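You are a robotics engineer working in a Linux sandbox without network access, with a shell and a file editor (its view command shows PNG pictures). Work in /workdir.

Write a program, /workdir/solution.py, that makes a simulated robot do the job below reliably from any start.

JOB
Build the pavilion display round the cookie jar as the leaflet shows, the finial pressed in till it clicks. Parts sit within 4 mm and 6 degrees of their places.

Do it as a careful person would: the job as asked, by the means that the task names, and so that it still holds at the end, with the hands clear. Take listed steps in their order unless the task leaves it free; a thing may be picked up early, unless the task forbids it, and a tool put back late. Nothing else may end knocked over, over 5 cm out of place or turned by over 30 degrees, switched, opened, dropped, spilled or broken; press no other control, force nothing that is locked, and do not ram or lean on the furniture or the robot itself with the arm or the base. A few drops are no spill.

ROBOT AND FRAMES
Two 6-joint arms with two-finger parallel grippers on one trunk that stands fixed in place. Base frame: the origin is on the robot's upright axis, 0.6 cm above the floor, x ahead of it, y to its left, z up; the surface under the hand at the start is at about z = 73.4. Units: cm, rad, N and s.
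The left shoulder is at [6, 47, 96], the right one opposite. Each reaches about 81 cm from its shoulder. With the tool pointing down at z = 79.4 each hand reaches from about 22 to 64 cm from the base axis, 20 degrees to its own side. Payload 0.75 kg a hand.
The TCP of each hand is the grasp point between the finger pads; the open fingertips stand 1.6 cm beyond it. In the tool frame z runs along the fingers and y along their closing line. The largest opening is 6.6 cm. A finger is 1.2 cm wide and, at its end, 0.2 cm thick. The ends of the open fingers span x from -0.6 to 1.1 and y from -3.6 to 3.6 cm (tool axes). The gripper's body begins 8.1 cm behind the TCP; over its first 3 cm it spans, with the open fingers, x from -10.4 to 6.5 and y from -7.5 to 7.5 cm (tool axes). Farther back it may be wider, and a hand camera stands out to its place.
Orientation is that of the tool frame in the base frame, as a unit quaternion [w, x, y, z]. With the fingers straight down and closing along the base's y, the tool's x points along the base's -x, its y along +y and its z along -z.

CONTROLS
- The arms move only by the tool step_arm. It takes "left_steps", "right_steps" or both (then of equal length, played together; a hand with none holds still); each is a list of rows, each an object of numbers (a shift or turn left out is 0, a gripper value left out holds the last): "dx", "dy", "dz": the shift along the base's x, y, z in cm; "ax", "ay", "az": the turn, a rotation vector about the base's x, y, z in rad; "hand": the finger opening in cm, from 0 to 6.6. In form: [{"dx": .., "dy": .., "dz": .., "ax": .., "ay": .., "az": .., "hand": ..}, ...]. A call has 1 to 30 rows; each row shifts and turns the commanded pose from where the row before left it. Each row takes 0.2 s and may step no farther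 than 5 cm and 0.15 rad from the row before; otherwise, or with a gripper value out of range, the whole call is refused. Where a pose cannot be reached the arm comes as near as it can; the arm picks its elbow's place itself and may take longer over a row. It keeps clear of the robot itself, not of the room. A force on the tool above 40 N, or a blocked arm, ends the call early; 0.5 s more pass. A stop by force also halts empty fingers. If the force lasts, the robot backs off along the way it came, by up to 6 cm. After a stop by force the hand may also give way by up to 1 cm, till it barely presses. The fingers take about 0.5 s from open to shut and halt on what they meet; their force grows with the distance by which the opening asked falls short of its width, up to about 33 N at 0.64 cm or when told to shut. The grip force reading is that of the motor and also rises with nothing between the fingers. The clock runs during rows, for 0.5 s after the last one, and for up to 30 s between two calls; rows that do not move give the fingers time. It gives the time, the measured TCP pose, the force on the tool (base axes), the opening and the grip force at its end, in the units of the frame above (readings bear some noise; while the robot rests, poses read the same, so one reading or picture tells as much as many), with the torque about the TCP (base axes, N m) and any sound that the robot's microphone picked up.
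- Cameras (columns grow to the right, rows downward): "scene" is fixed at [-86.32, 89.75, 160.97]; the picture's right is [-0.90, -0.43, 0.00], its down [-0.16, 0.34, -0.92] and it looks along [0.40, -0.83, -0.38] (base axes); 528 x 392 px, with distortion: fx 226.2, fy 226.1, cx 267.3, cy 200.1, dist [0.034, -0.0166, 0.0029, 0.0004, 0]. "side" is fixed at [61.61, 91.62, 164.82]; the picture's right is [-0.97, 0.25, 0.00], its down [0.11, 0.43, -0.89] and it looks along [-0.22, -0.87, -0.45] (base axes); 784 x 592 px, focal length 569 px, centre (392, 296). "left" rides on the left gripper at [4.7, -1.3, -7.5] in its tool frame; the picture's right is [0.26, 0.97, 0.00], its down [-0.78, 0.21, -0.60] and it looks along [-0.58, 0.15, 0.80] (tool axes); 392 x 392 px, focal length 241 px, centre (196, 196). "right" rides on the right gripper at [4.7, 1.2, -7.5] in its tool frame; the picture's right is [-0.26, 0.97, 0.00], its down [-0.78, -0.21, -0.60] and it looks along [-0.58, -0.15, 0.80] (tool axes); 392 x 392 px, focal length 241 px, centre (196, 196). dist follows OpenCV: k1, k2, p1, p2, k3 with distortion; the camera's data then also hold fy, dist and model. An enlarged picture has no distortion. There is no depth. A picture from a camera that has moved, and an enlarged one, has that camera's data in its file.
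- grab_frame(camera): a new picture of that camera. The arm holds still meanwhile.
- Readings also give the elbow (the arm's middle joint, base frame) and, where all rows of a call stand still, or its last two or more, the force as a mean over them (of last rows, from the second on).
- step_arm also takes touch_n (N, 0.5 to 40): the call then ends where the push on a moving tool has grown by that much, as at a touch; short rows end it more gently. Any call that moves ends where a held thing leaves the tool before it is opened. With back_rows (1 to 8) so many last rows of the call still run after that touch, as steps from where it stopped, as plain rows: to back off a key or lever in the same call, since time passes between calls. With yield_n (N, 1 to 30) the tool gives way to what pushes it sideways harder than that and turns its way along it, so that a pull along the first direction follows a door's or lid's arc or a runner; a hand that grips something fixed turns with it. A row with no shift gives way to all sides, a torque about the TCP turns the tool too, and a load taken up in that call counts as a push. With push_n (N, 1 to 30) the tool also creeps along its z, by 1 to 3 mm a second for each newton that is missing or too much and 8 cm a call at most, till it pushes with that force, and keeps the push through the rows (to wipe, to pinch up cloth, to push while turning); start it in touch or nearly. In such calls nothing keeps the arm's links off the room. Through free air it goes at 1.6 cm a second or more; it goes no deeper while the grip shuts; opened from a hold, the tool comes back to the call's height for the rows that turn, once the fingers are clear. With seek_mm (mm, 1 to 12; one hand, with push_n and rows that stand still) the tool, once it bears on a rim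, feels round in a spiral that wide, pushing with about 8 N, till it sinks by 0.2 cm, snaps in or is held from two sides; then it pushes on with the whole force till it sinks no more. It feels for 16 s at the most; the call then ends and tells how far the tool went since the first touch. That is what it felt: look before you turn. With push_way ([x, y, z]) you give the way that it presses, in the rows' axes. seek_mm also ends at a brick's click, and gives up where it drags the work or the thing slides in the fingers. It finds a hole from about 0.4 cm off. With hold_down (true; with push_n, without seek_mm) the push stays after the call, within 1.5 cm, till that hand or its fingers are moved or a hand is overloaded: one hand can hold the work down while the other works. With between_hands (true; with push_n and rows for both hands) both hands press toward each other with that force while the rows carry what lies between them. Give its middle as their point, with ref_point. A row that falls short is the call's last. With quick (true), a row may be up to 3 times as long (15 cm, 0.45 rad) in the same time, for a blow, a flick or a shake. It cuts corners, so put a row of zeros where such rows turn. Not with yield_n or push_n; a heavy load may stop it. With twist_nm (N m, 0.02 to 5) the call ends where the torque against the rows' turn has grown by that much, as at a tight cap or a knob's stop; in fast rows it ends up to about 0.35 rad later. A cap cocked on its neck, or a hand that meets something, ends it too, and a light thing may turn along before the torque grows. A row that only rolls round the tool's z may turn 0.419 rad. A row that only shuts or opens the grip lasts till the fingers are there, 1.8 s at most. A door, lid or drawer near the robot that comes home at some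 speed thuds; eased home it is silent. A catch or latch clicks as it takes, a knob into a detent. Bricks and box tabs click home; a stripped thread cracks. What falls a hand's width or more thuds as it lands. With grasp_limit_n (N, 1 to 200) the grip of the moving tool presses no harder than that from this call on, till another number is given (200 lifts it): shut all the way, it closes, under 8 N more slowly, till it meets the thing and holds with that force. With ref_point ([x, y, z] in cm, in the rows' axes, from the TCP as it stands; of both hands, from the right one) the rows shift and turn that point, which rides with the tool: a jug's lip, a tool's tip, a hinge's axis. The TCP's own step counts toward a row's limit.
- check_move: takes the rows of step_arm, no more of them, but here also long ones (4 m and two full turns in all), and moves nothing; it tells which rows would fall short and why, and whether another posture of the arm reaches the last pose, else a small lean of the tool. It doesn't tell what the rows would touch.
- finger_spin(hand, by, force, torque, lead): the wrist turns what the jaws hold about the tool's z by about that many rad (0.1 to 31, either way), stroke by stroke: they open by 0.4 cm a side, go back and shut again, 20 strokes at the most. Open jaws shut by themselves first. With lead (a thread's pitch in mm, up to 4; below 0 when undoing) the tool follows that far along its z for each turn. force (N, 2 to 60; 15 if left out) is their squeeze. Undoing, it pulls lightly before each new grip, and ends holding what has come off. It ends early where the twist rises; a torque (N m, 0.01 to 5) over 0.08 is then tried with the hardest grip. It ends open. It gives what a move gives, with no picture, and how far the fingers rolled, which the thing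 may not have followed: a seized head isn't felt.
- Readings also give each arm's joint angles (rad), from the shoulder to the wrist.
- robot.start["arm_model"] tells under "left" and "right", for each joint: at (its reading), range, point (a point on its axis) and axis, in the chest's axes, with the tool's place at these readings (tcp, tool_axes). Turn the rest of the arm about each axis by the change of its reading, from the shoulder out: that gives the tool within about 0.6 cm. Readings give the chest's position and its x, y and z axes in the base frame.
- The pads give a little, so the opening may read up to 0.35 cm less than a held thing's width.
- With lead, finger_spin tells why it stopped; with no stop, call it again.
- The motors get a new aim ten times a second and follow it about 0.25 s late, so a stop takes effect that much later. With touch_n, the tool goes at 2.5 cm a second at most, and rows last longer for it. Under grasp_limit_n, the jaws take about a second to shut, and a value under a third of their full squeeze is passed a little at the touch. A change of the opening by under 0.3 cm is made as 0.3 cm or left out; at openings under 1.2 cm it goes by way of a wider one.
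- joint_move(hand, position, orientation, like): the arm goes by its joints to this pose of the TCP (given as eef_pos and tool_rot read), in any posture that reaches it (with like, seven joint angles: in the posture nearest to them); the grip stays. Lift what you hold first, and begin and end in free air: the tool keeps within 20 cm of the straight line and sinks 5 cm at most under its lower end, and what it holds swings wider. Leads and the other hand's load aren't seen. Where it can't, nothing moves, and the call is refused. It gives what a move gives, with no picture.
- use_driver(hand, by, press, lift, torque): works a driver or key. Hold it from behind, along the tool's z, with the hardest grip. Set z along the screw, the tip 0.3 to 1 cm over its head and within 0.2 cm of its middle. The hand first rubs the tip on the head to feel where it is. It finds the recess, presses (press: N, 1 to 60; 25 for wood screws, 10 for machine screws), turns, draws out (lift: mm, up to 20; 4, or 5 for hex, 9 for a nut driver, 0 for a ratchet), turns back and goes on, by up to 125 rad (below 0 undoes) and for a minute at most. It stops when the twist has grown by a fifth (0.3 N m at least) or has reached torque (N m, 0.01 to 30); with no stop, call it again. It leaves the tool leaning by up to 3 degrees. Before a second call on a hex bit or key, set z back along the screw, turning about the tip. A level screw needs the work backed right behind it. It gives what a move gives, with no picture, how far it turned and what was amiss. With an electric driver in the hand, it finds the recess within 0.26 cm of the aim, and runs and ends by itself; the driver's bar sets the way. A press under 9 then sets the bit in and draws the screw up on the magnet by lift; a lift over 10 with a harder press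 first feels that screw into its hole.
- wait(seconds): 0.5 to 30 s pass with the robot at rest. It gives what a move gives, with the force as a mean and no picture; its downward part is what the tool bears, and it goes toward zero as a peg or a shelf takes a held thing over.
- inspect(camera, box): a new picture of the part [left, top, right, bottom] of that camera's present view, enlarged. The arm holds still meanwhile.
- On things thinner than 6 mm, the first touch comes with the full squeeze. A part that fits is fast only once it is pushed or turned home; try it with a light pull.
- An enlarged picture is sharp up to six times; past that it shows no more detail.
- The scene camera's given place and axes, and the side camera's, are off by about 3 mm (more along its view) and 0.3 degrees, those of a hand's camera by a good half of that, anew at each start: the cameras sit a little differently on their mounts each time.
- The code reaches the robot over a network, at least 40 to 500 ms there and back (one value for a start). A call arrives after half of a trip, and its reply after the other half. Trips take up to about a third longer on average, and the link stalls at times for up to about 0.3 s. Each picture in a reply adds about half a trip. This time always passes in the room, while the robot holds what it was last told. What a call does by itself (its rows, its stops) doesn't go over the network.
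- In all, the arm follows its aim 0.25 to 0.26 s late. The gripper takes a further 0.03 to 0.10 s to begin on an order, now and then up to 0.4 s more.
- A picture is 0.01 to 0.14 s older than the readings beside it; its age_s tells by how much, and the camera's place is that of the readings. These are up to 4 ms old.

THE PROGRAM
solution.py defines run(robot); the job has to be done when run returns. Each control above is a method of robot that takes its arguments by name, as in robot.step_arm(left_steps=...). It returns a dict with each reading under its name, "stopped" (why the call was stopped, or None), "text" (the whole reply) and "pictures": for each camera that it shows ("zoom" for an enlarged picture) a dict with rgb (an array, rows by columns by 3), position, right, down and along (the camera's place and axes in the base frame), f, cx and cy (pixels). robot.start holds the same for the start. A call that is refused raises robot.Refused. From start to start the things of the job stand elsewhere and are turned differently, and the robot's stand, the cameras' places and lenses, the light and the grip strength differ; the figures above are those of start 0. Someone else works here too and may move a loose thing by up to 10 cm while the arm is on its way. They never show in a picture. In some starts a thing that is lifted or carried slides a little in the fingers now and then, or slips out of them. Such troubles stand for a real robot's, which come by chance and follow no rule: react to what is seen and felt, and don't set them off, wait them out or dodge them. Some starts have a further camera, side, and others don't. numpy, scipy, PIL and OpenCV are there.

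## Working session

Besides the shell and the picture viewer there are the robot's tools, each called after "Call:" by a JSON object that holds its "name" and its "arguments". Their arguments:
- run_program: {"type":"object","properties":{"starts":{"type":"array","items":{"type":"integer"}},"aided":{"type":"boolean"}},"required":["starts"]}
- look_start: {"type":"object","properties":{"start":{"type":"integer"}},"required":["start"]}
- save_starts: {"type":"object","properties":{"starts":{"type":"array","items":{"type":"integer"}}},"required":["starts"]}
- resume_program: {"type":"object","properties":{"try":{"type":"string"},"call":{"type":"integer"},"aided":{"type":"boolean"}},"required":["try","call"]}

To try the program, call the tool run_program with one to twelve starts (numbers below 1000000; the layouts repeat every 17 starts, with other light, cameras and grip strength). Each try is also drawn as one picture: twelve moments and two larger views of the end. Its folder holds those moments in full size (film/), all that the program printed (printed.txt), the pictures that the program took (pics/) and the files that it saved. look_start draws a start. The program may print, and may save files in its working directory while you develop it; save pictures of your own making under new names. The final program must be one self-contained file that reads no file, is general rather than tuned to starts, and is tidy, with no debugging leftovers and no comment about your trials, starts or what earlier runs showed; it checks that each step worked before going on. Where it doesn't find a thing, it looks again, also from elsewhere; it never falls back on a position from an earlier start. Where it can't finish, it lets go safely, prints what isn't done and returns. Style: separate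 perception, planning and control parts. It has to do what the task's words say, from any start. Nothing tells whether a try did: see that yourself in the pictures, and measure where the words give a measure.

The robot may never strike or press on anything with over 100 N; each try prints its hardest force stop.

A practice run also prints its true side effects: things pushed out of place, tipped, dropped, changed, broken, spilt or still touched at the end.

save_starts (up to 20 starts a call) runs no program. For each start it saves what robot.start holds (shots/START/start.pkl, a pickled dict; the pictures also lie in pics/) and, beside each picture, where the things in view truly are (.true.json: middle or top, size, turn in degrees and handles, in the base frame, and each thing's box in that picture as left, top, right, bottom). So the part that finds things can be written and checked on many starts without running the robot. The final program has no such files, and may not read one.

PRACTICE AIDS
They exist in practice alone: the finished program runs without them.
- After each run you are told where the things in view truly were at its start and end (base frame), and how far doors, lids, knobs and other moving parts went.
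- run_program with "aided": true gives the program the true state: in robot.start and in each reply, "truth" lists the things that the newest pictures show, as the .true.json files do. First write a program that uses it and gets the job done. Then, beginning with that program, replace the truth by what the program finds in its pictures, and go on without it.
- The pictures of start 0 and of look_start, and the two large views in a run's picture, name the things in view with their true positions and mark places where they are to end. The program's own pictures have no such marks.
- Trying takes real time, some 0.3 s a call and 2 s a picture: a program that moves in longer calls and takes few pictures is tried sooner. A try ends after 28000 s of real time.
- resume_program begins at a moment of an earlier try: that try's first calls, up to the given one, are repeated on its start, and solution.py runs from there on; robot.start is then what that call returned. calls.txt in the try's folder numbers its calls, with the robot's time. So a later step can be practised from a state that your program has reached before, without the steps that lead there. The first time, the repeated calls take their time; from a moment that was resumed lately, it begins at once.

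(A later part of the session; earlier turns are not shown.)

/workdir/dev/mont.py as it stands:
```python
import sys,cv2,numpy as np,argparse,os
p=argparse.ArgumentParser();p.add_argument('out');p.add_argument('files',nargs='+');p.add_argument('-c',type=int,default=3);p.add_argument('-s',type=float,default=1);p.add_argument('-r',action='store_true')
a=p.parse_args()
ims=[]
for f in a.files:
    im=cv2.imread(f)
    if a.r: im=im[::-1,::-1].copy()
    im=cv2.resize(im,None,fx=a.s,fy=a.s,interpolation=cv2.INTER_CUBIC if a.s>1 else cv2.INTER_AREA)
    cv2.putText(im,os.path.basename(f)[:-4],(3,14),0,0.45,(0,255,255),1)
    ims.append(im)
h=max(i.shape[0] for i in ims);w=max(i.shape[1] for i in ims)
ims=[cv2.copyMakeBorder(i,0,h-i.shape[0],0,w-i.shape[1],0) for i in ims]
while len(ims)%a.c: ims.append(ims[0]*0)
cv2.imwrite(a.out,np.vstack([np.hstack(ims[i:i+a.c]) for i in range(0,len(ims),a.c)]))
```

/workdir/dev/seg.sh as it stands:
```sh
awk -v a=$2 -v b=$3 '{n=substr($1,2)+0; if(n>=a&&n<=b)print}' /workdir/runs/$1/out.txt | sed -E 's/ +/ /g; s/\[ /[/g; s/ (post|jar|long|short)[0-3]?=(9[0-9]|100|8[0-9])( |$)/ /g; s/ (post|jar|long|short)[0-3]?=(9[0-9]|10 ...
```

View /workdir/runs/020_start1012/film.png

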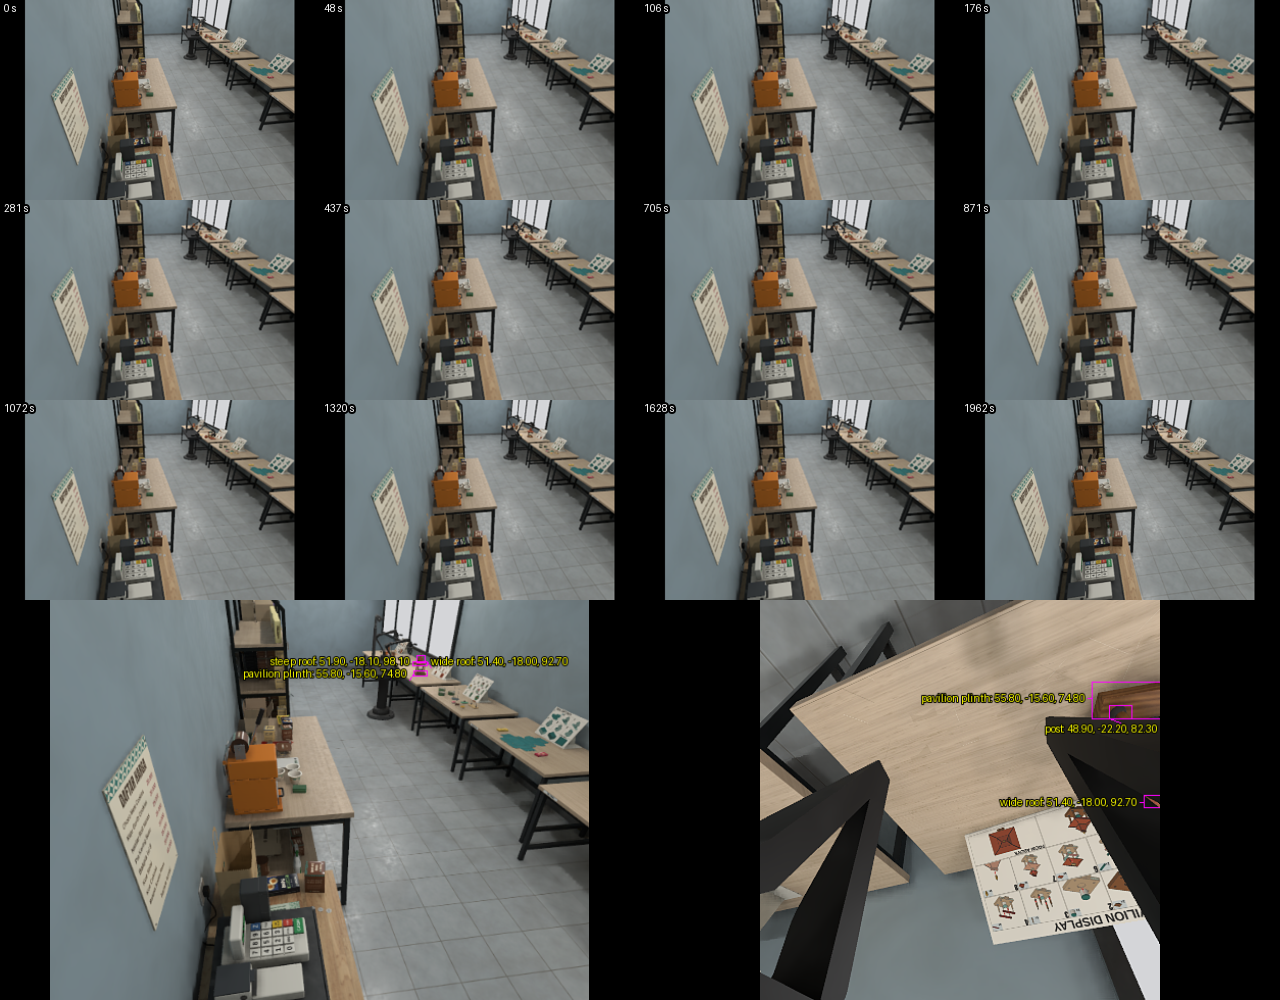

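```bash
cd /workdir; for d in runs/020_*; do echo "== $d"; grep -E "PICK finial|press|snap|SETBACK the finial" $d/out.txt | sed -E 's/ +/ /g' | cut -c1-420; done
```

```text
== runs/020_start1001
[698] PICK finial right cost 3.6 lean 0.60>0.97 open 3.8 at [ 32.82 -12.29 75.44] to plinth [-0. 0. 28.7] t=916 real=1109 cpu=52
[756] !! step_arm None ['heard: snap']
[757] press True -0.09:4,-0,0.22 -0.07:4,0,0.19 -0.13:8,4,0.19 -0.09:8,5,0.19 -0.09:5,7,0.17 -0.08:4,8,0.17 -0.05:4,10,0.17 -0.01:3,9,0.17 -0.01:0,12,0.17 0.01:3,14,0.17 -0.00:4,14,0.17 -0.00:4,16,0.17 0.00:5,14,0.17 -0.03:6,19,0.17 0.05:4,20,0.17 0.06:8,9,0.17
== runs/020_start1002
[740] PICK finial left cost 9.2 lean 0.30>0.30 open 6.6 at [38.11 16.55 73.81] to table [28.91 38.49 0.8 ] t=982 real=1214 cpu=73
[769] PICK finial left cost 2.5 lean 0.60>0.97 open 3.8 at [30.33 39.11 73.83] to plinth [ 0. 0. 28.7] t=1020 real=1245 cpu=74
[834] press False -0.02:22,5,0.00 0.13:2,-4,0.00 0.12:1,-1,0.00 0.12:4,-5,0.00 0.11:1,-1,0.00 -0.31:13,-5,0.00 -0.48:15,-6,0.00 -0.89:19,-6,0.00 -0.69:19,-6,0.00 -0.42:5,5,0.00 -0.24:15,11,0.00 -0.04:15,12,0.00 0.22:1,2,0.00 0.67:6,6,0.00 1.46:10,4,0.00 2.62:18,6,0.00 2.68:6,0,0.00
[841] SETBACK the finial is not home
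[841] PICK finial right cost 1.4 lean 0.45>0.44 open 3.8 at [ 43.31 -12.2 103.01] to plinth [-0. 0. 28.7] t=1102 real=1774 cpu=76
[894] PICK finial right cost 1.5 lean 0.45>0.45 open 3.8 at [ 43.21 -12.15 102.84] to plinth [ 0. -0. 28.7] t=1163 real=2108 cpu=78
[944] !! step_arm None ['heard: snap']
[945] press True 0.00:7,3,0.37 0.02:4,9,0.36 0.08:8,15,0.35 0.13:1,11,0.35 0.15:3,13,0.36 0.20:2,14,0.36 0.21:3,8,0.36
== runs/020_start1004
[740] PICK finial right cost 2.2 lean 0.60>0.97 open 3.8 at [ 52.46 -33.35 75.21] to plinth [ 0. 0. 28.7] t=1201 real=1393 cpu=56
[787] !! step_arm None ['heard: snap']
[788] press True -0.06:4,2,0.17 -0.06:8,4,0.17 -0.09:7,7,0.17 -0.12:6,6,0.17 -0.11:6,9,0.17 -0.11:2,7,0.17 -0.11:1,8,0.17 -0.09:3,11,0.14 -0.06:0,12,0.14 -0.04:7,6,0.14
== runs/020_start1005
[809] PICK finial right cost 4.6 lean 0.00>1.57 open 3.8 at [ 34.46 -27.59 74.49] to plinth [-0. -0. 28.7] t=1064 real=1210 cpu=68
[880] !! step_arm None ['heard: snap']
[881] press True 0.00:11,-1,0.18 -0.04:13,-0,0.16 -0.01:11,1,0.16 -0.02:1,0,0.16 -0.02:9,1,0.16 -0.02:10,4,0.16 0.01:6,4,0.16 0.01:8,5,0.16 0.01:7,8,0.16 0.03:7,7,0.16 0.03:6,9,0.16 0.03:1,9,0.16 0.03:9,11,0.16 0.03:7,10,0.16 0.03:7,14,0.16 0.03:7,13,0.16 0.03:1,15,0.16 0.08:10,17,0.16 0.03:8,18,0.16 0.03:8,18,0.16 0.09:3,6,0.16
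== runs/020_start1006
[737] PICK finial right cost 2.3 lean 0.45>1.12 open 3.8 at [ 31. -11.88 75.28] to plinth [ 0. 0. 28.7] t=1042 real=1267 cpu=63
[815] press False -0.12:6,-0,0.18 -0.13:10,2,0.14 -0.08:7,1,0.14 -0.07:5,1,0.12 -0.06:2,1,0.12 -0.02:9,5,0.12 -0.03:2,3,0.12 -0.03:2,3,0.12 -0.01:1,4,0.09 -0.02:8,3,0.09 -0.01:3,4,0.09 -0.07:4,5,0.09 -0.06:2,5,0.09 -0.07:2,8,0.09 -0.07:3,8,0.09 -0.03:7,8,0.07 -0.11:12,7,0.07 -0.05:9,9,0.07 -0.06:1,13,0.07 -0.09:11,11,0.07 -0.09:1,16,0.07 -0.01:2,16,0.07 -0.01:2,16,0.07 -0.02:11,21,0.07 0.03:9,22,0.07 0.03:4,22,0.07 0
[822] SETBACK the finial is not home
[822] PICK finial right cost 2.3 lean 0.74>0.72 open 3.8 at [ 50.89 -6.54 104.46] to plinth [ 0. 0. 28.7] t=1143 real=2292 cpu=66
[892] !! step_arm None ['heard: snap']
[893] press True -0.07:20,5,1.45 -0.08:19,7,1.45 -0.06:19,7,1.45 0.00:3,-1,1.45 -0.19:10,0,1.45 -0.31:16,-7,1.45 -0.29:18,-6,1.45 -0.07:17,-6,1.45 -0.04:5,5,1.45 0.04:15,14,1.45 0.05:12,11,1.45 0.13:6,10,1.45 0.15:13,13,1.45 0.18:2,8,1.45 0.08:11,-1,1.45
== runs/020_start1007
[659] PICK finial right cost 7.0 lean 0.00>0.00 open 6.6 at [ 27.19 -32.39 74.1 ] to table [ 40.94 -66.57 0.8 ] t=922 real=1337 cpu=75
[688] PICK finial right cost 2.2 lean 0.60>0.97 open 3.8 at [ 42.04 -65.86 74.09] to plinth [ 0. -0. 28.7] t=980 real=1374 cpu=77
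[740] !! step_arm None ['heard: snap']
[741] press True -0.00:2,-1,0.00 -0.16:7,4,0.00 -0.06:6,1,0.00 0.09:3,1,0.00 0.08:3,3,0.00 -0.05:2,4,0.00 0.00:1,3,0.00 0.39:1,4,0.00 0.57:2,6,0.00 0.56:1,8,0.00 0.78:4,7,0.00 0.79:3,11,0.00 0.90:5,13,0.00 0.92:5,16,0.00 0.92:5,16,0.00 1.08:4,14,0.00 1.07:3,6,0.00
== runs/020_start1009
[674] PICK finial left cost 2.5 lean 0.60>0.97 open 3.8 at [37.28 20.29 74.33] to plinth [-0. 0. 28.7] t=1122 real=1402 cpu=58
[750] !! step_arm None ['heard: snap']
[751] press True 0.00:1,-4,0.00 -0.17:13,3,0.00 0.02:14,4,0.00 0.05:16,5,0.00 0.10:10,3,0.00 0.03:12,5,0.00 0.03:5,4,0.00 0.04:6,0,0.00 0.04:8,2,0.00 0.04:11,1,0.00 0.08:12,3,0.00 0.10:7,4,0.00 0.18:2,7,0.00 0.17:2,7,0.00 0.17:5,10,0.00 0.17:10,14,0.00 0.11:12,15,0.00 0.11:9,14,0.00 0.22:14,18,0.00 0.26:3,12,0.00 0.19:10,10,0.00 0.20:4,16,0.00 0.18:1,18,0.00 0.25:9,15,0.00 0.28:11,10,0.00
== runs/020_start1010
[772] PICK finial left cost 3.8 lean 0.45>1.12 open 3.8 at [42.54 22.54 74.16] to plinth [ 0. -0. 28.7] t=1082 real=1376 cpu=64
[845] !! step_arm None ['heard: snap']
[846] press True 0.00:3,5,0.42 0.05:10,8,0.42 0.10:18,12,0.42 0.06:4,8,0.42 -0.01:14,2,0.42 0.06:15,4,0.42 0.11:11,6,0.42 0.06:2,10,0.40 -0.04:7,13,0.40 -0.02:3,11,0.40 0.09:5,11,0.40 -0.00:17,18,0.40 -0.00:16,19,0.40 0.08:16,10,0.40 0.05:3,14,0.40 0.00:13,13,0.40 0.06:15,14,0.40 0.01:6,15,0.40 0.01:17,12,0.40 0.07:10,14,0.40 0.17:7,5,0.40
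== runs/020_start1011
[789] PICK finial left cost 7.7 lean 0.60>0.60 open 3.8 at [62.87 9.71 74.87] to table [33.41 4.13 0.8 ] t=1142 real=1572 cpu=58
[824] PICK finial right cost 2.6 lean 0.30>1.27 open 3.8 at [33. 2.88 74.9 ] to plinth [-0. 0. 28.7] t=1197 real=1609 cpu=59
[892] !! step_arm None ['heard: snap']
[893] press True 0.00:5,3,0.40 -0.02:2,5,0.40 0.01:3,6,0.40 -0.02:1,7,0.40 0.01:6,10,0.37 0.02:3,9,0.37 0.07:6,9,0.37 0.15:1,12,0.37 0.15:3,14,0.37 0.11:5,15,0.37 0.09:7,17,0.37 0.17:7,15,0.37 0.15:2,5,0.37
== runs/020_start1012
[805] PICK finial left cost 5.5 lean 0.00>0.00 open 3.8 at [39.38 19.81 74.22] to table [40.06 9.56 0.8 ] t=1175 real=1471 cpu=63
[833] PICK finial right cost 2.3 lean 0.60>0.97 open 3.8 at [38.94 8.87 74.22] to plinth [ 0. -0. 28.7] t=1217 real=1498 cpu=64
[899] press False 0.00:5,-2,0.00 0.00:7,-1,0.00 0.35:14,2,0.00 0.60:14,2,0.00 0.60:7,1,0.00 0.73:13,3,0.00 0.80:11,4,0.00 0.84:13,5,0.00 0.98:10,4,0.00 0.94:12,7,0.00 0.92:11,7,0.00 0.93:3,4,0.00 0.91:6,3,0.00 0.94:4,3,0.00 0.91:9,4,0.00 0.90:7,5,0.00 0.95:11,6,0.00 0.96:11,5,0.00 0.99:3,10,0.00 1.52:4,7,0.00 2.64:4,-0,0.00
[906] SETBACK the finial is not home
[906] PICK finial right cost 1.8 lean 0.60>0.60 open 3.8 at [ 53.88 -15.46 103.47] to plinth [ 0. -0. 28.7] t=1315 real=2052 cpu=67
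[959] press False 0.24:9,8,0.00 0.64:9,8,0.00 1.12:13,10,0.00 1.31:13,9,0.00 1.77:15,9,0.00 1.80:2,0,0.00
[966] SETBACK the finial is not home
[966] PICK finial right cost 1.9 lean 0.60>0.59 open 3.8 at [ 53.9 -15.46 103.42] to plinth [ 0. 0. 28.7] t=1393 real=2498 cpu=69
[1018] press False -0.02:5,6,0.00 0.54:8,8,0.00 0.94:2,3,0.00 1.27:9,9,0.00 1.68:10,7,0.00 1.87:4,-3,0.00
[1025] SETBACK the finial does not show where it was put
== runs/020_start170000
[659] PICK finial left cost 7.2 lean 0.30>0.30 open 6.6 at [52.64 8.13 73.71] to table [38.78 10.18 0.8 ] t=929 real=1201 cpu=56
[691] PICK finial right cost 2.7 lean 0.90>0.67 open 3.8 at [39.03 9.02 73.73] to plinth [-0. -0. 28.7] t=975 real=1235 cpu=58
[747] press False 0.01:4,5,0.00 0.42:6,6,0.00 0.54:9,8,0.00 0.73:6,8,0.00 0.94:11,12,0.00 1.54:6,4,0.00 1.54:1,2,0.00
[754] SETBACK the finial is not home
[754] PICK finial right cost 0.8 lean 0.16>0.16 open 3.8 at [ 52.36 -36.1 102.93] to plinth [ 0. 0. 28.7] t=1066 real=1504 cpu=60
[805] !! step_arm None ['heard: snap']
[806] press True 0.00:5,5,0.40
== runs/020_start170012
[158] PICK finial right cost 6.2 lean 0.15>0.15 open 6.6 at [ 57.29 -18.84 74.36] to table [ 51.06 -64.8 0.8 ] t=265 real=298 cpu=33
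[741] PICK finial right cost 2.2 lean 0.60>0.97 open 3.8 at [ 51.48 -66.24 74.38] to plinth [ 0. -0. 28.7] t=1097 real=1417 cpu=69
[809] press False -0.00:2,-3,0.00 -0.12:4,1,0.00 -0.09:6,3,0.00 -0.09:3,3,0.00 -0.07:7,6,0.00 -0.08:11,9,0.00 -0.09:7,7,0.00 -0.12:8,9,0.00 -0.09:9,10,0.00 -0.04:10,14,0.00 -0.06:4,12,0.00 -0.00:3,12,0.00 -0.02:6,14,0.00 -0.02:4,15,0.00 -0.03:5,17,0.00 -0.04:3,16,0.00 -0.04:1,18,0.00 0.02:7,17,0.00 -0.05:8,17,0.00 -0.05:2,22,0.00 0.10:4,24,0.00 0.14:10,30,0.00 0.13:9,31,0.00 0.04:7,31,0.00 0.08:8,33,0.00 0.09:7,33,0.
[816] SETBACK the finial is not home
[816] PICK finial right cost 1.3 lean 0.43>0.44 open 3.8 at [ 39.49 -9.99 103.59] to plinth [-0. -0. 28.7] t=1195 real=2165 cpu=71
[883] !! step_arm None ['heard: snap']
[884] press True -0.04:8,1,0.36 -0.09:15,7,0.33 -0.08:14,8,0.30 -0.07:12,7,0.30 -0.07:4,3,0.30 -0.07:2,4,0.30 -0.11:7,0,0.30 -0.16:11,0,0.30 -0.10:12,1,0.30 -0.20:3,10,0.30 -0.20:2,10,0.30 -0.11:4,14,0.30 -0.15:12,20,0.26 -0.13:5,12,0.26 -0.12:3,15,0.26 -0.14:0,18,0.26 -0.21:10,14,0.26 -0.10:8,17,0.26 -0.17:11,17,0.26 0.01:4,24,0.26 0.00:9,16,0.26
```

```bash
cd /workdir; sh dev/seg.sh 020_start1012 855 1026 200
```

```text
[855] anchor left [-0.06 -0.95 0.67 0.45 -1.44 -0.39]
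[857] see #857l plinth=93w leafle=82w wide=100 steep=89 finial=75w/0.11(-0.5,-0.3,0.1)
[859] glide 0.28 2 [-0.02 -0.07 -0.3 ] [-0.1 0.6 -5.5]
[861] see #861l plinth=98w wide=100 steep=98 finial=98w/0.08(-0.7,-0.2,0.1) #860r plinth=91w wide=99 steep=75 finial=94w/0.03(-0.6,-0.2,0.1)
[861] misfit [-0.04 -0.07 3.79] inhand [0.01 0.01 0.18 0. -0.01 0. ]
[863] glide 0.10 2 [0.03 0.02 0.1 ] [1.1 0.7 4. ]
[865] see #865l plinth=98w wide=100 steep=97 finial=100w/0.14(-0.7,-0.1,0.1) #864r plinth=94w wide=100 steep=77 finial=93w/0.04(-0.7,-0.1,0.1)
[865] misfit [0.03 0.05 1.57] inhand [-0.03 0.01 0.22 0. -0.01 0. ]
[868] glide -0.10 3 [0.01 0.06 -0.11] [13.5 4.5 1.2]
[870] see #870l plinth=95w steep=96 finial=95w/0.11(-0.7,-0.2,0.0) #869r plinth=94w wide=100 steep=85 finial=93w/0.02(-0.7,-0.2,0.0)
[870] misfit [0.04 -0. 0.54] inhand [0.02 0.01 0.14 0. -0.01 0. ]
[873] glide 0.38 3 [0.09 0.06 0.35] [5.8 -0.1 7.3]
[873] letgo [0.11 0.1 0.12]
[877] glide 0.04 2 [-0.01 -0.08 -0.04] [4. 2.2 -4.1]
[899] press False 0.00:5,-2,0.00 0.00:7,-1,0.00 0.35:14,2,0.00 0.60:14,2,0.00 0.60:7,1,0.00 0.73:13,3,0.00 0.80:11,4,0.00 0.84:13,5,0.00 0.98:10,4,0.00 0.94:12,7,0.00 0.92:11,7,0.00 0.93:3,4,0.00 0.91
[904] glide 0.11 3 [0.07 0.04 -0.12] [1.3 0.1 -6.1]
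[906] see #906l plinth=94w/0.26(-2.0,0.1,-0.0) steep=97 #905r plinth=92w/0.26(-2.0,0.1,-0.0) wide=100 steep=66
[906] see #906l finial=95 #905r finial=90
[906] SETBACK the finial is not home
[906] PICK finial right cost 1.8 lean 0.60>0.60 open 3.8 at [53.88 -15.46 103.47] to plinth [0. -0. 28.7] t=1315 real=2052 cpu=67
[909] see #909r plinth=94w/0.19(-2.0,0.1,-0.0) leafle=100/0.35(-0.6,-0.6,0.1) wide=98 steep=93 finial=97
[910] settle True 1 [0.04 0.09 -0.07]
[911] glide -0.12 1 [-0.01 0.08 -0.09] [16.2 6.8 4.5]
[912] see #912r plinth=96w wide=100 steep=92 finial=97
[915] glide 0.18 3 [0.13 -0.1 0.18] [2.2 0.4 4.9]
[917] settle True 2 [-0.03 0.01 -0.05]
[918] held 1.43
[921] glide 0.06 3 [-0.04 -0. -0.06] [-14.9 -6.9 -6. ]
[921] SET finial right cost 1.8 lean 0.60>0.60 open 3.8 at [53.87 -15.59 105.73] to plinth [0. -0. 28.7] t=1342 real=2098 cpu=67
[922] see #922r finial=98w/0.04(-0.6,-0.3,0.0)
[925] see #925l plinth=87w leafle=90w/0.36(-0.6,-0.6,0.1) wide=95 steep=82 finial=100w/0.07(-0.5,-0.3,0.2)
[927] glide 0.03 2 [0.08 -0.08 -0.02] [18. 7.6 5.5]
[929] see #929l plinth=94w wide=99 steep=94 finial=96w/0.05(-0.5,-0.4,0.1) #928r plinth=92w/0.24(-1.9,0.0,-0.1) wide=100 steep=85 finial=100w/0.03(-0.5,-0.3,0.1)
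[929] misfit [0.1 -0.09 4.01] inhand [0.02 0.02 -0.14 0. 0.01 -0. ]
[931] glide -0.61 2 [0.04 -0.08 -0.62] [17.8 8.4 4.5]
[933] see #933l plinth=91w wide=100 steep=92 finial=92w/0.07(-0.6,-0.3,0.1) #932r plinth=94w wide=100 steep=89 finial=87w/0.01(-0.7,-0.3,0.1)
[933] misfit [0.07 -0.06 0.92] inhand [0. 0.01 -0.08 0. 0.01 -0. ]
[936] settle True 3 [0.05 -0.03 0. ]
[940] glide -0.45 4 [-0.01 -0.05 -0.46] [3.2 0.5 5.7]
[942] see #942l plinth=96w steep=94 finial=97w/0.06(-0.7,-0.2,0.0) #941r plinth=95w wide=100 steep=91 finial=94w/0.02(-0.7,-0.2,0.0)
[942] misfit [-0.03 -0.07 0.15] inhand [0.02 0.02 -0.1 0. 0.01 -0. ]
[948] glide 0.45 6 [0.07 0.02 0.46] [-0.1 0.3 7.6]
[948] letgo [0.08 0.04 0.21]
[952] glide 0.06 2 [0.04 -0.07 -0.06] [-13.9 -6.7 -5.2]
[959] press False 0.24:9,8,0.00 0.64:9,8,0.00 1.12:13,10,0.00 1.31:13,9,0.00 1.77:15,9,0.00 1.80:2,0,0.00
[964] glide -0.53 3 [-0.07 0.06 0.67] [4.1 2.4 -2.5]
[966] see #966l plinth=92w/0.16(-2.0,0.2,-0.1) steep=95 #965r plinth=94w/0.21(-2.0,0.2,-0.1) wide=99 steep=89
[966] see #966l finial=97 #965r finial=98
[966] SETBACK the finial is not home
[966] PICK finial right cost 1.9 lean 0.60>0.59 open 3.8 at [53.9 -15.46 103.42] to plinth [0. 0. 28.7] t=1393 real=2498 cpu=69
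[969] see #969r plinth=96w leafle=100/0.33(-0.6,-0.6,0.1) wide=99 steep=91 finial=99
[970] settle True 1 [-0.09 0.22 -0.04]
[972] glide -0.13 2 [0.01 0.04 -0.12] [0.3 -0.3 3.7]
[973] see #973r plinth=96w/0.19(-2.0,0.0,-0.1) wide=100 steep=91 finial=100
[977] glide -0.13 4 [-0.15 0.11 -0.11] [16.1 6.7 3.8]
[978] settle True 1 [-0.06 -0.05 0.01]
[979] held 1.45
[982] glide 0.09 3 [-0.04 0.07 -0.09] [-11. -4.5 -4.6]
[982] SET finial right cost 1.9 lean 0.60>0.59 open 3.8 at [53.87 -15.52 105.66] to plinth [0. 0. 28.7] t=1417 real=2550 cpu=69
[983] see #983r finial=99w/0.06(-0.5,-0.3,0.0)
[986] see #986l plinth=89w/0.21(-2.0,0.0,-0.1) leafle=92w/0.19(-0.6,-0.6,0.1) wide=97 steep=84 finial=95w/0.05(-0.4,-0.3,0.1)
[988] glide 0.14 2 [0.04 0.01 -0.13] [16.7 7. 4.9]
[990] see #990l plinth=96w wide=100 steep=95 finial=97w/0.08(-0.4,-0.3,0.0) #989r plinth=91w/0.26(-2.0,0.0,-0.1) wide=100 steep=83 finial=100w/0.03(-0.5,-0.3,0.0)
[990] misfit [0.11 0.13 3.86] inhand [-0.1 0.03 -0.03 0.01 0.03 -0.01]
[992] glide -0.31 2 [0.05 -0.11 -0.31] [1.8 0.8 4.5]
[994] see #994l plinth=95w wide=100 steep=94 finial=91w/0.11(-0.4,-0.3,-0.0) #993r plinth=96w wide=100 steep=91 finial=92w/0.02(-0.5,-0.2,0.0)
[994] misfit [-0.05 -0.14 1.26] inhand [-0.09 0.04 -0.04 0.01 0.03 -0.01]
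[998] settle True 4 [-0.04 -0.05 0.08]
[1001] glide 0.09 3 [-0.04 0.05 0.09] [15.2 8. 3.2]
[1003] see #1003l plinth=94w wide=100 steep=94 finial=95w/0.05(-0.6,-0.1,0.1) #1002r plinth=94w wide=100 steep=88 finial=95w/0.01(-0.5,-0.2,0.1)
[1003] misfit [0.02 -0.01 0.6 ] inhand [-0.08 0.04 -0.01 0.01 0.03 -0.01]
[1006] glide 0.32 3 [0.05 -0.04 0.3 ] [-10.6 -4.4 -0.6]
[1006] letgo [0.06 -0.03 0.05]
[1010] glide -0.06 2 [0.07 -0.09 0.06] [-14.5 -6.2 -5.5]
[1011] settle True 1 [0.05 -0.09 0.06]
[1018] press False -0.02:5,6,0.00 0.54:8,8,0.00 0.94:2,3,0.00 1.27:9,9,0.00 1.68:10,7,0.00 1.87:4,-3,0.00
[1023] glide -0.26 3 [-0.08 -0.15 0.2 ] [7.8 3.4 -0.5]
[1025] see #1025l plinth?44w steep!28 #1024r plinth?52w wide=92 steep?22
[1025] see #1025l finial!19 #1024r finial!20
[1025] LOSE finial
[1025] SETBACK the finial does not show where it was put
[1025] SEARCH finial [53.92 -15.57 103.24]
[1026] anchor left [-1.09 -1.28 0.28 0.51 0.23 -1.34]
```

```bash
cd /workdir; for d in runs/01[4-8]_*; do grep -E "PICK finial.*plinth|press " $d/out.txt | sed -E 's/ +/ /g; s/open.*//' | cut -c1-330 | sed "s/^/$(basename $d | sed s/start//) /"; done; grep -h "press False" runs/020_start{1006,170012}/out.txt | cut -c380-
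```

```text
016_1 [957] PICK finial right cost 2.2 lean 0.60>0.97 
016_2 [1186] PICK finial right cost 3.6 lean 0.15>1.42 
016_7 [1064] PICK finial left cost 2.0 lean 0.60>0.97 
017_0 [665] PICK finial right cost 2.4 lean 0.75>0.82 
017_0 [673] PICK finial right cost 2.9 lean 0.60>0.97 
017_0 [905] PICK finial right cost 2.9 lean 0.60>0.97 
017_1 [796] PICK finial right cost 2.3 lean 0.60>0.97 
017_11 [691] PICK finial right cost 2.4 lean 0.60>0.97 
017_12 [875] PICK finial right cost 2.1 lean 0.60>0.97 
017_14 [831] PICK finial right cost 2.7 lean 0.60>0.97 
017_16 [797] PICK finial left cost 2.7 lean 0.60>0.97 
017_2 [848] PICK finial right cost 4.4 lean 0.00>1.57 
017_3 [743] PICK finial right cost 2.3 lean 0.45>1.12 
017_6 [714] PICK finial left cost 2.3 lean 0.60>0.97 
017_8 [826] PICK finial right cost 2.6 lean 0.30>1.27 
017_9 [837] PICK finial right cost 2.3 lean 0.60>0.97 
018_170000 [675] PICK finial right cost 2.2 lean 0.60>0.97 
018_170000 [686] PICK finial right cost 3.1 lean 0.30>1.27 
018_170000 [697] PICK finial right cost 2.8 lean 0.60>0.97 
018_170000 [708] PICK finial right cost 3.5 lean 0.30>1.27 
018_170000 [720] PICK finial right cost 3.9 lean 0.60>0.97 
018_170000 [728] PICK finial right cost 3.3 lean 0.45>1.12 
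018_170000 [737] PICK finial right cost 2.8 lean 0.45>1.12 
018_170001 [655] PICK finial right cost 2.2 lean 0.60>0.97 
018_170001 [697] press True 0.14:1,5 0.33:0,3 0.47:2,7 0.50:3,10 0.49:2,10 0.50:3,13 0.44:2,13 0.48:4,14 0.58:4,13 0.58:1,3
018_170003 [730] PICK finial right cost 2.4 lean 0.45>1.12 
018_170003 [787] press True 0.18:3,4 0.35:4,6 0.35:1,6 0.36:8,10 0.39:11,12 0.35:15,13 0.35:8,12 0.35:6,13 0.28:8,10 0.36:8,11 0.35:5,13 0.31:7,13 0.43:1,16 0.40:4,20 0.40:1,17 0.92:8,19 0.92:4,19 0.89:5,18 0.99:1,18 1.12:6,22 1.12:11,8
018_170004 [687] PICK finial right cost 3.0 lean 0.90>0.67 
018_170004 [729] press True 0.17:2,4 0.37:2,4 0.47:10,16 0.46:7,15 0.49:12,19 0.44:7,18 0.49:6,19 0.49:5,13 0.56:6,14 0.65:7,25 0.63:4,6
018_170007 [1055] PICK finial left cost 3.6 lean 0.45>1.12 
018_170007 [1126] press True 0.18:24,1 0.50:25,2 0.43:10,-2 0.46:4,-2 0.45:0,-2 0.27:11,-5 0.21:12,-5 -0.16:16,-5 -0.25:18,-3 -0.29:21,-3 -0.26:6,1 -0.14:13,-2 -0.08:0,3 0.19:4,4 0.42:7,5 0.40:6,7 0.42:2,8 0.45:13,13 0.40:9,4 0.40:1,7 0.44:2,8 0.45:1,10 0.40:8,8 0.40:6,8 0.44:11,9 0.49:14,8 0.36:14,8 0.47:8,12 0.36:11,19 0.54:8,13 0.62:4,8
018_170010 [673] PICK finial right cost 2.5 lean 0.60>0.97 
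018_170010 [719] press True 0.15:12,1 0.23:11,3 0.29:12,6 0.27:8,8 0.29:8,9 0.24:6,5 0.24:4,6 0.30:8,8 0.26:8,11 0.26:5,14 0.33:9,15 0.44:4,19 0.44:2,6
018_170013 [687] PICK finial right cost 3.3 lean 0.30>1.27 
018_170013 [748] press False 0.17:1,5 0.41:2,5 0.37:1,8 0.35:2,9 0.38:6,12 0.41:7,13 0.39:8,14 0.52:8,17 0.65:6,19 0.64:2,20 0.88:3,18 1.05:2,20 1.33:3,21 1.36:2,23 1.33:2,24 1.45:3,26 1.46:4,28 1.97:4,19 2.55:10,0
018_170013 [802] PICK finial right cost 3.9 lean 0.15>1.42 
018_170013 [852] press False 0.07:4,3 0.23:1,3 0.41:2,4 0.67:2,1 0.74:1,5 1.07:2,4 1.33:1,4 1.58:2,4 1.92:2,3 1.92:2,-0
018_170013 [884] press False 0.22:1,4 0.50:1,4 0.77:2,5 1.06:2,4 1.23:1,3 1.41:2,4 1.71:1,5 2.03:1,4 2.00:2,0
018_170013 [914] press False 0.17:2,5 0.37:1,4 0.65:2,4 0.93:1,5 1.19:1,4 1.32:2,4 1.55:1,4 1.80:2,5 1.80:4,2
018_170013 [945] press False 0.26:2,5 0.43:1,3 0.76:2,4 0.91:1,4 1.23:2,4 1.53:1,4 1.71:1,3 1.91:4,-2
018_170013 [975] press False 0.22:1,4 0.38:1,4 0.61:1,4 0.94:1,4 1.07:2,3 1.43:0,4 1.85:3,3 1.78:5,-0
018_170013 [1001] press False 0.19:2,4 0.48:2,3 0.73:3,3 0.99:2,3 1.29:2,4 1.47:2,4 1.79:2,4 1.89:1,4 1.92:1,0
018_170013 [1037] press False 0.30:1,4 0.52:2,4 0.76:2,3 1.03:2,4 1.21:1,3 1.42:2,3 1.75:1,3 2.05:1,4 2.19:4,1
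018_170013 [1068] press False 0.24:2,4 0.57:2,4 0.74:1,5 1.02:1,5 1.27:1,3 1.51:2,4 1.82:2,2 1.82:2,-1
018_170013 [1100] press False 0.24:2,4 0.55:2,4 0.80:1,5 1.14:1,5 1.44:1,4 1.69:3,3 1.87:1,4 1.91:4,-1
018_170013 [1134] press False 0.39:2,4 0.60:2,4 0.82:1,4 1.13:2,4 1.42:0,5 1.68:1,4 1.88:2,4 1.93:5,-0
018_170013 [1166] press False 0.20:6,1 0.41:3,2 0.51:1,4 0.71:1,2 0.89:2,2 1.14:2,4 1.41:1,5 1.71:2,4 1.84:2,3 2.12:1,4 2.16:3,-1
018_170013 [1199] press False 0.22:1,4 0.57:3,2 0.63:2,4 0.97:2,4 1.15:1,3 1.37:1,4 1.56:2,4 1.89:2,4 1.92:2,-2
018_170015 [679] PICK finial right cost 3.7 lean 0.60>0.97 
018_170015 [714] PICK finial right cost 2.9 lean 0.90>0.67 
018_170015 [801] press True 0.22:16,3 0.27:13,4 0.31:9,2 0.33:14,8 0.33:4,3 0.34:6,7 0.34:1,6 0.33:1,4 0.37:2,10 0.37:2,12 0.50:6,12 0.50:3,10
018_39 [788] PICK finial right cost 2.1 lean 0.60>0.97 
018_39 [843] press True 0.09:2,3 0.28:2,5 0.33:1,6 0.34:3,8 0.33:1,8 0.36:1,10 0.33:2,10 0.33:1,12 0.28:2,16 0.29:4,18 0.32:2,16 0.32:0,17 0.32:3,20 0.32:3,20 0.60:1,19 0.77:6,23 0.98:5,24 0.92:2,3
:11,21,0.07 0.03:9,22,0.07 0.03:4,22,0.07 0.03:14,26,0.07 0.03:4,24,0.07 0.02:13,28,0.07 -0.04:5,25,0.07 -0.04:10,29,0.07 -0.04:18,34,0.07 -0.10:5,4,0.07
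 0.04:7,31,0.00 0.08:8,33,0.00 0.09:7,33,0.00 0.12:8,35,0.00 0.04:6,9,0.00
```

```bash
cd /workdir; python dev/mont.py /tmp/m.png runs/020_start1012/f{0869,0870,0906,0941,0942,1025}.jpg -c 3 -s 0.7; cat dev/res.py; head -c 300 dev/rs.py
```

```text
"res.py RUN CALL: writes dev/rs.py, a suffix that restores the state at a PICK"
from rp import *
import base64
R=Run(sys.argv[1]);n=int(sys.argv[2]);s=R.snaps[n]['resume']
st=dict(R.start);st.pop('truth',None)
b=base64.b64encode(zlib.compress(pickle.dumps((s,st),4),9)).decode()
open('rs.py','w').write(f"D.state,D.start=pickle.loads(zlib.decompress(base64.b64decode('{b}')))\nD.maxset=3\n"+("KIT=KIT[:5]+(JAR,)+KIT[5:-2]+KIT[-1:]\n" if sys.argv[1]<'019' else ''))
D.state,D.start=pickle.loads(zlib.decompress(base64.b64decode('eNo8fHc8VX/Av1UhK0qIIrJJsjmfa29lJCN7Z+8tW0KZ2SGbEFLEPR97ZY+yMyuSGSrz932e53V/9497/zjn/nPPeb3Pe94QopfP8f7vFZTCGUdo6eKdEkfr7OXk6sdvaunibs3v5OXo+djc3d3cLyWOzNTd2tLF2cPT3cvSMyU5Je7c/56ZEnfB2er/TklOUcOLTJHDt0h5mqKdwqmGrxahFhGVYncu7pyVp5+r9f98i
```

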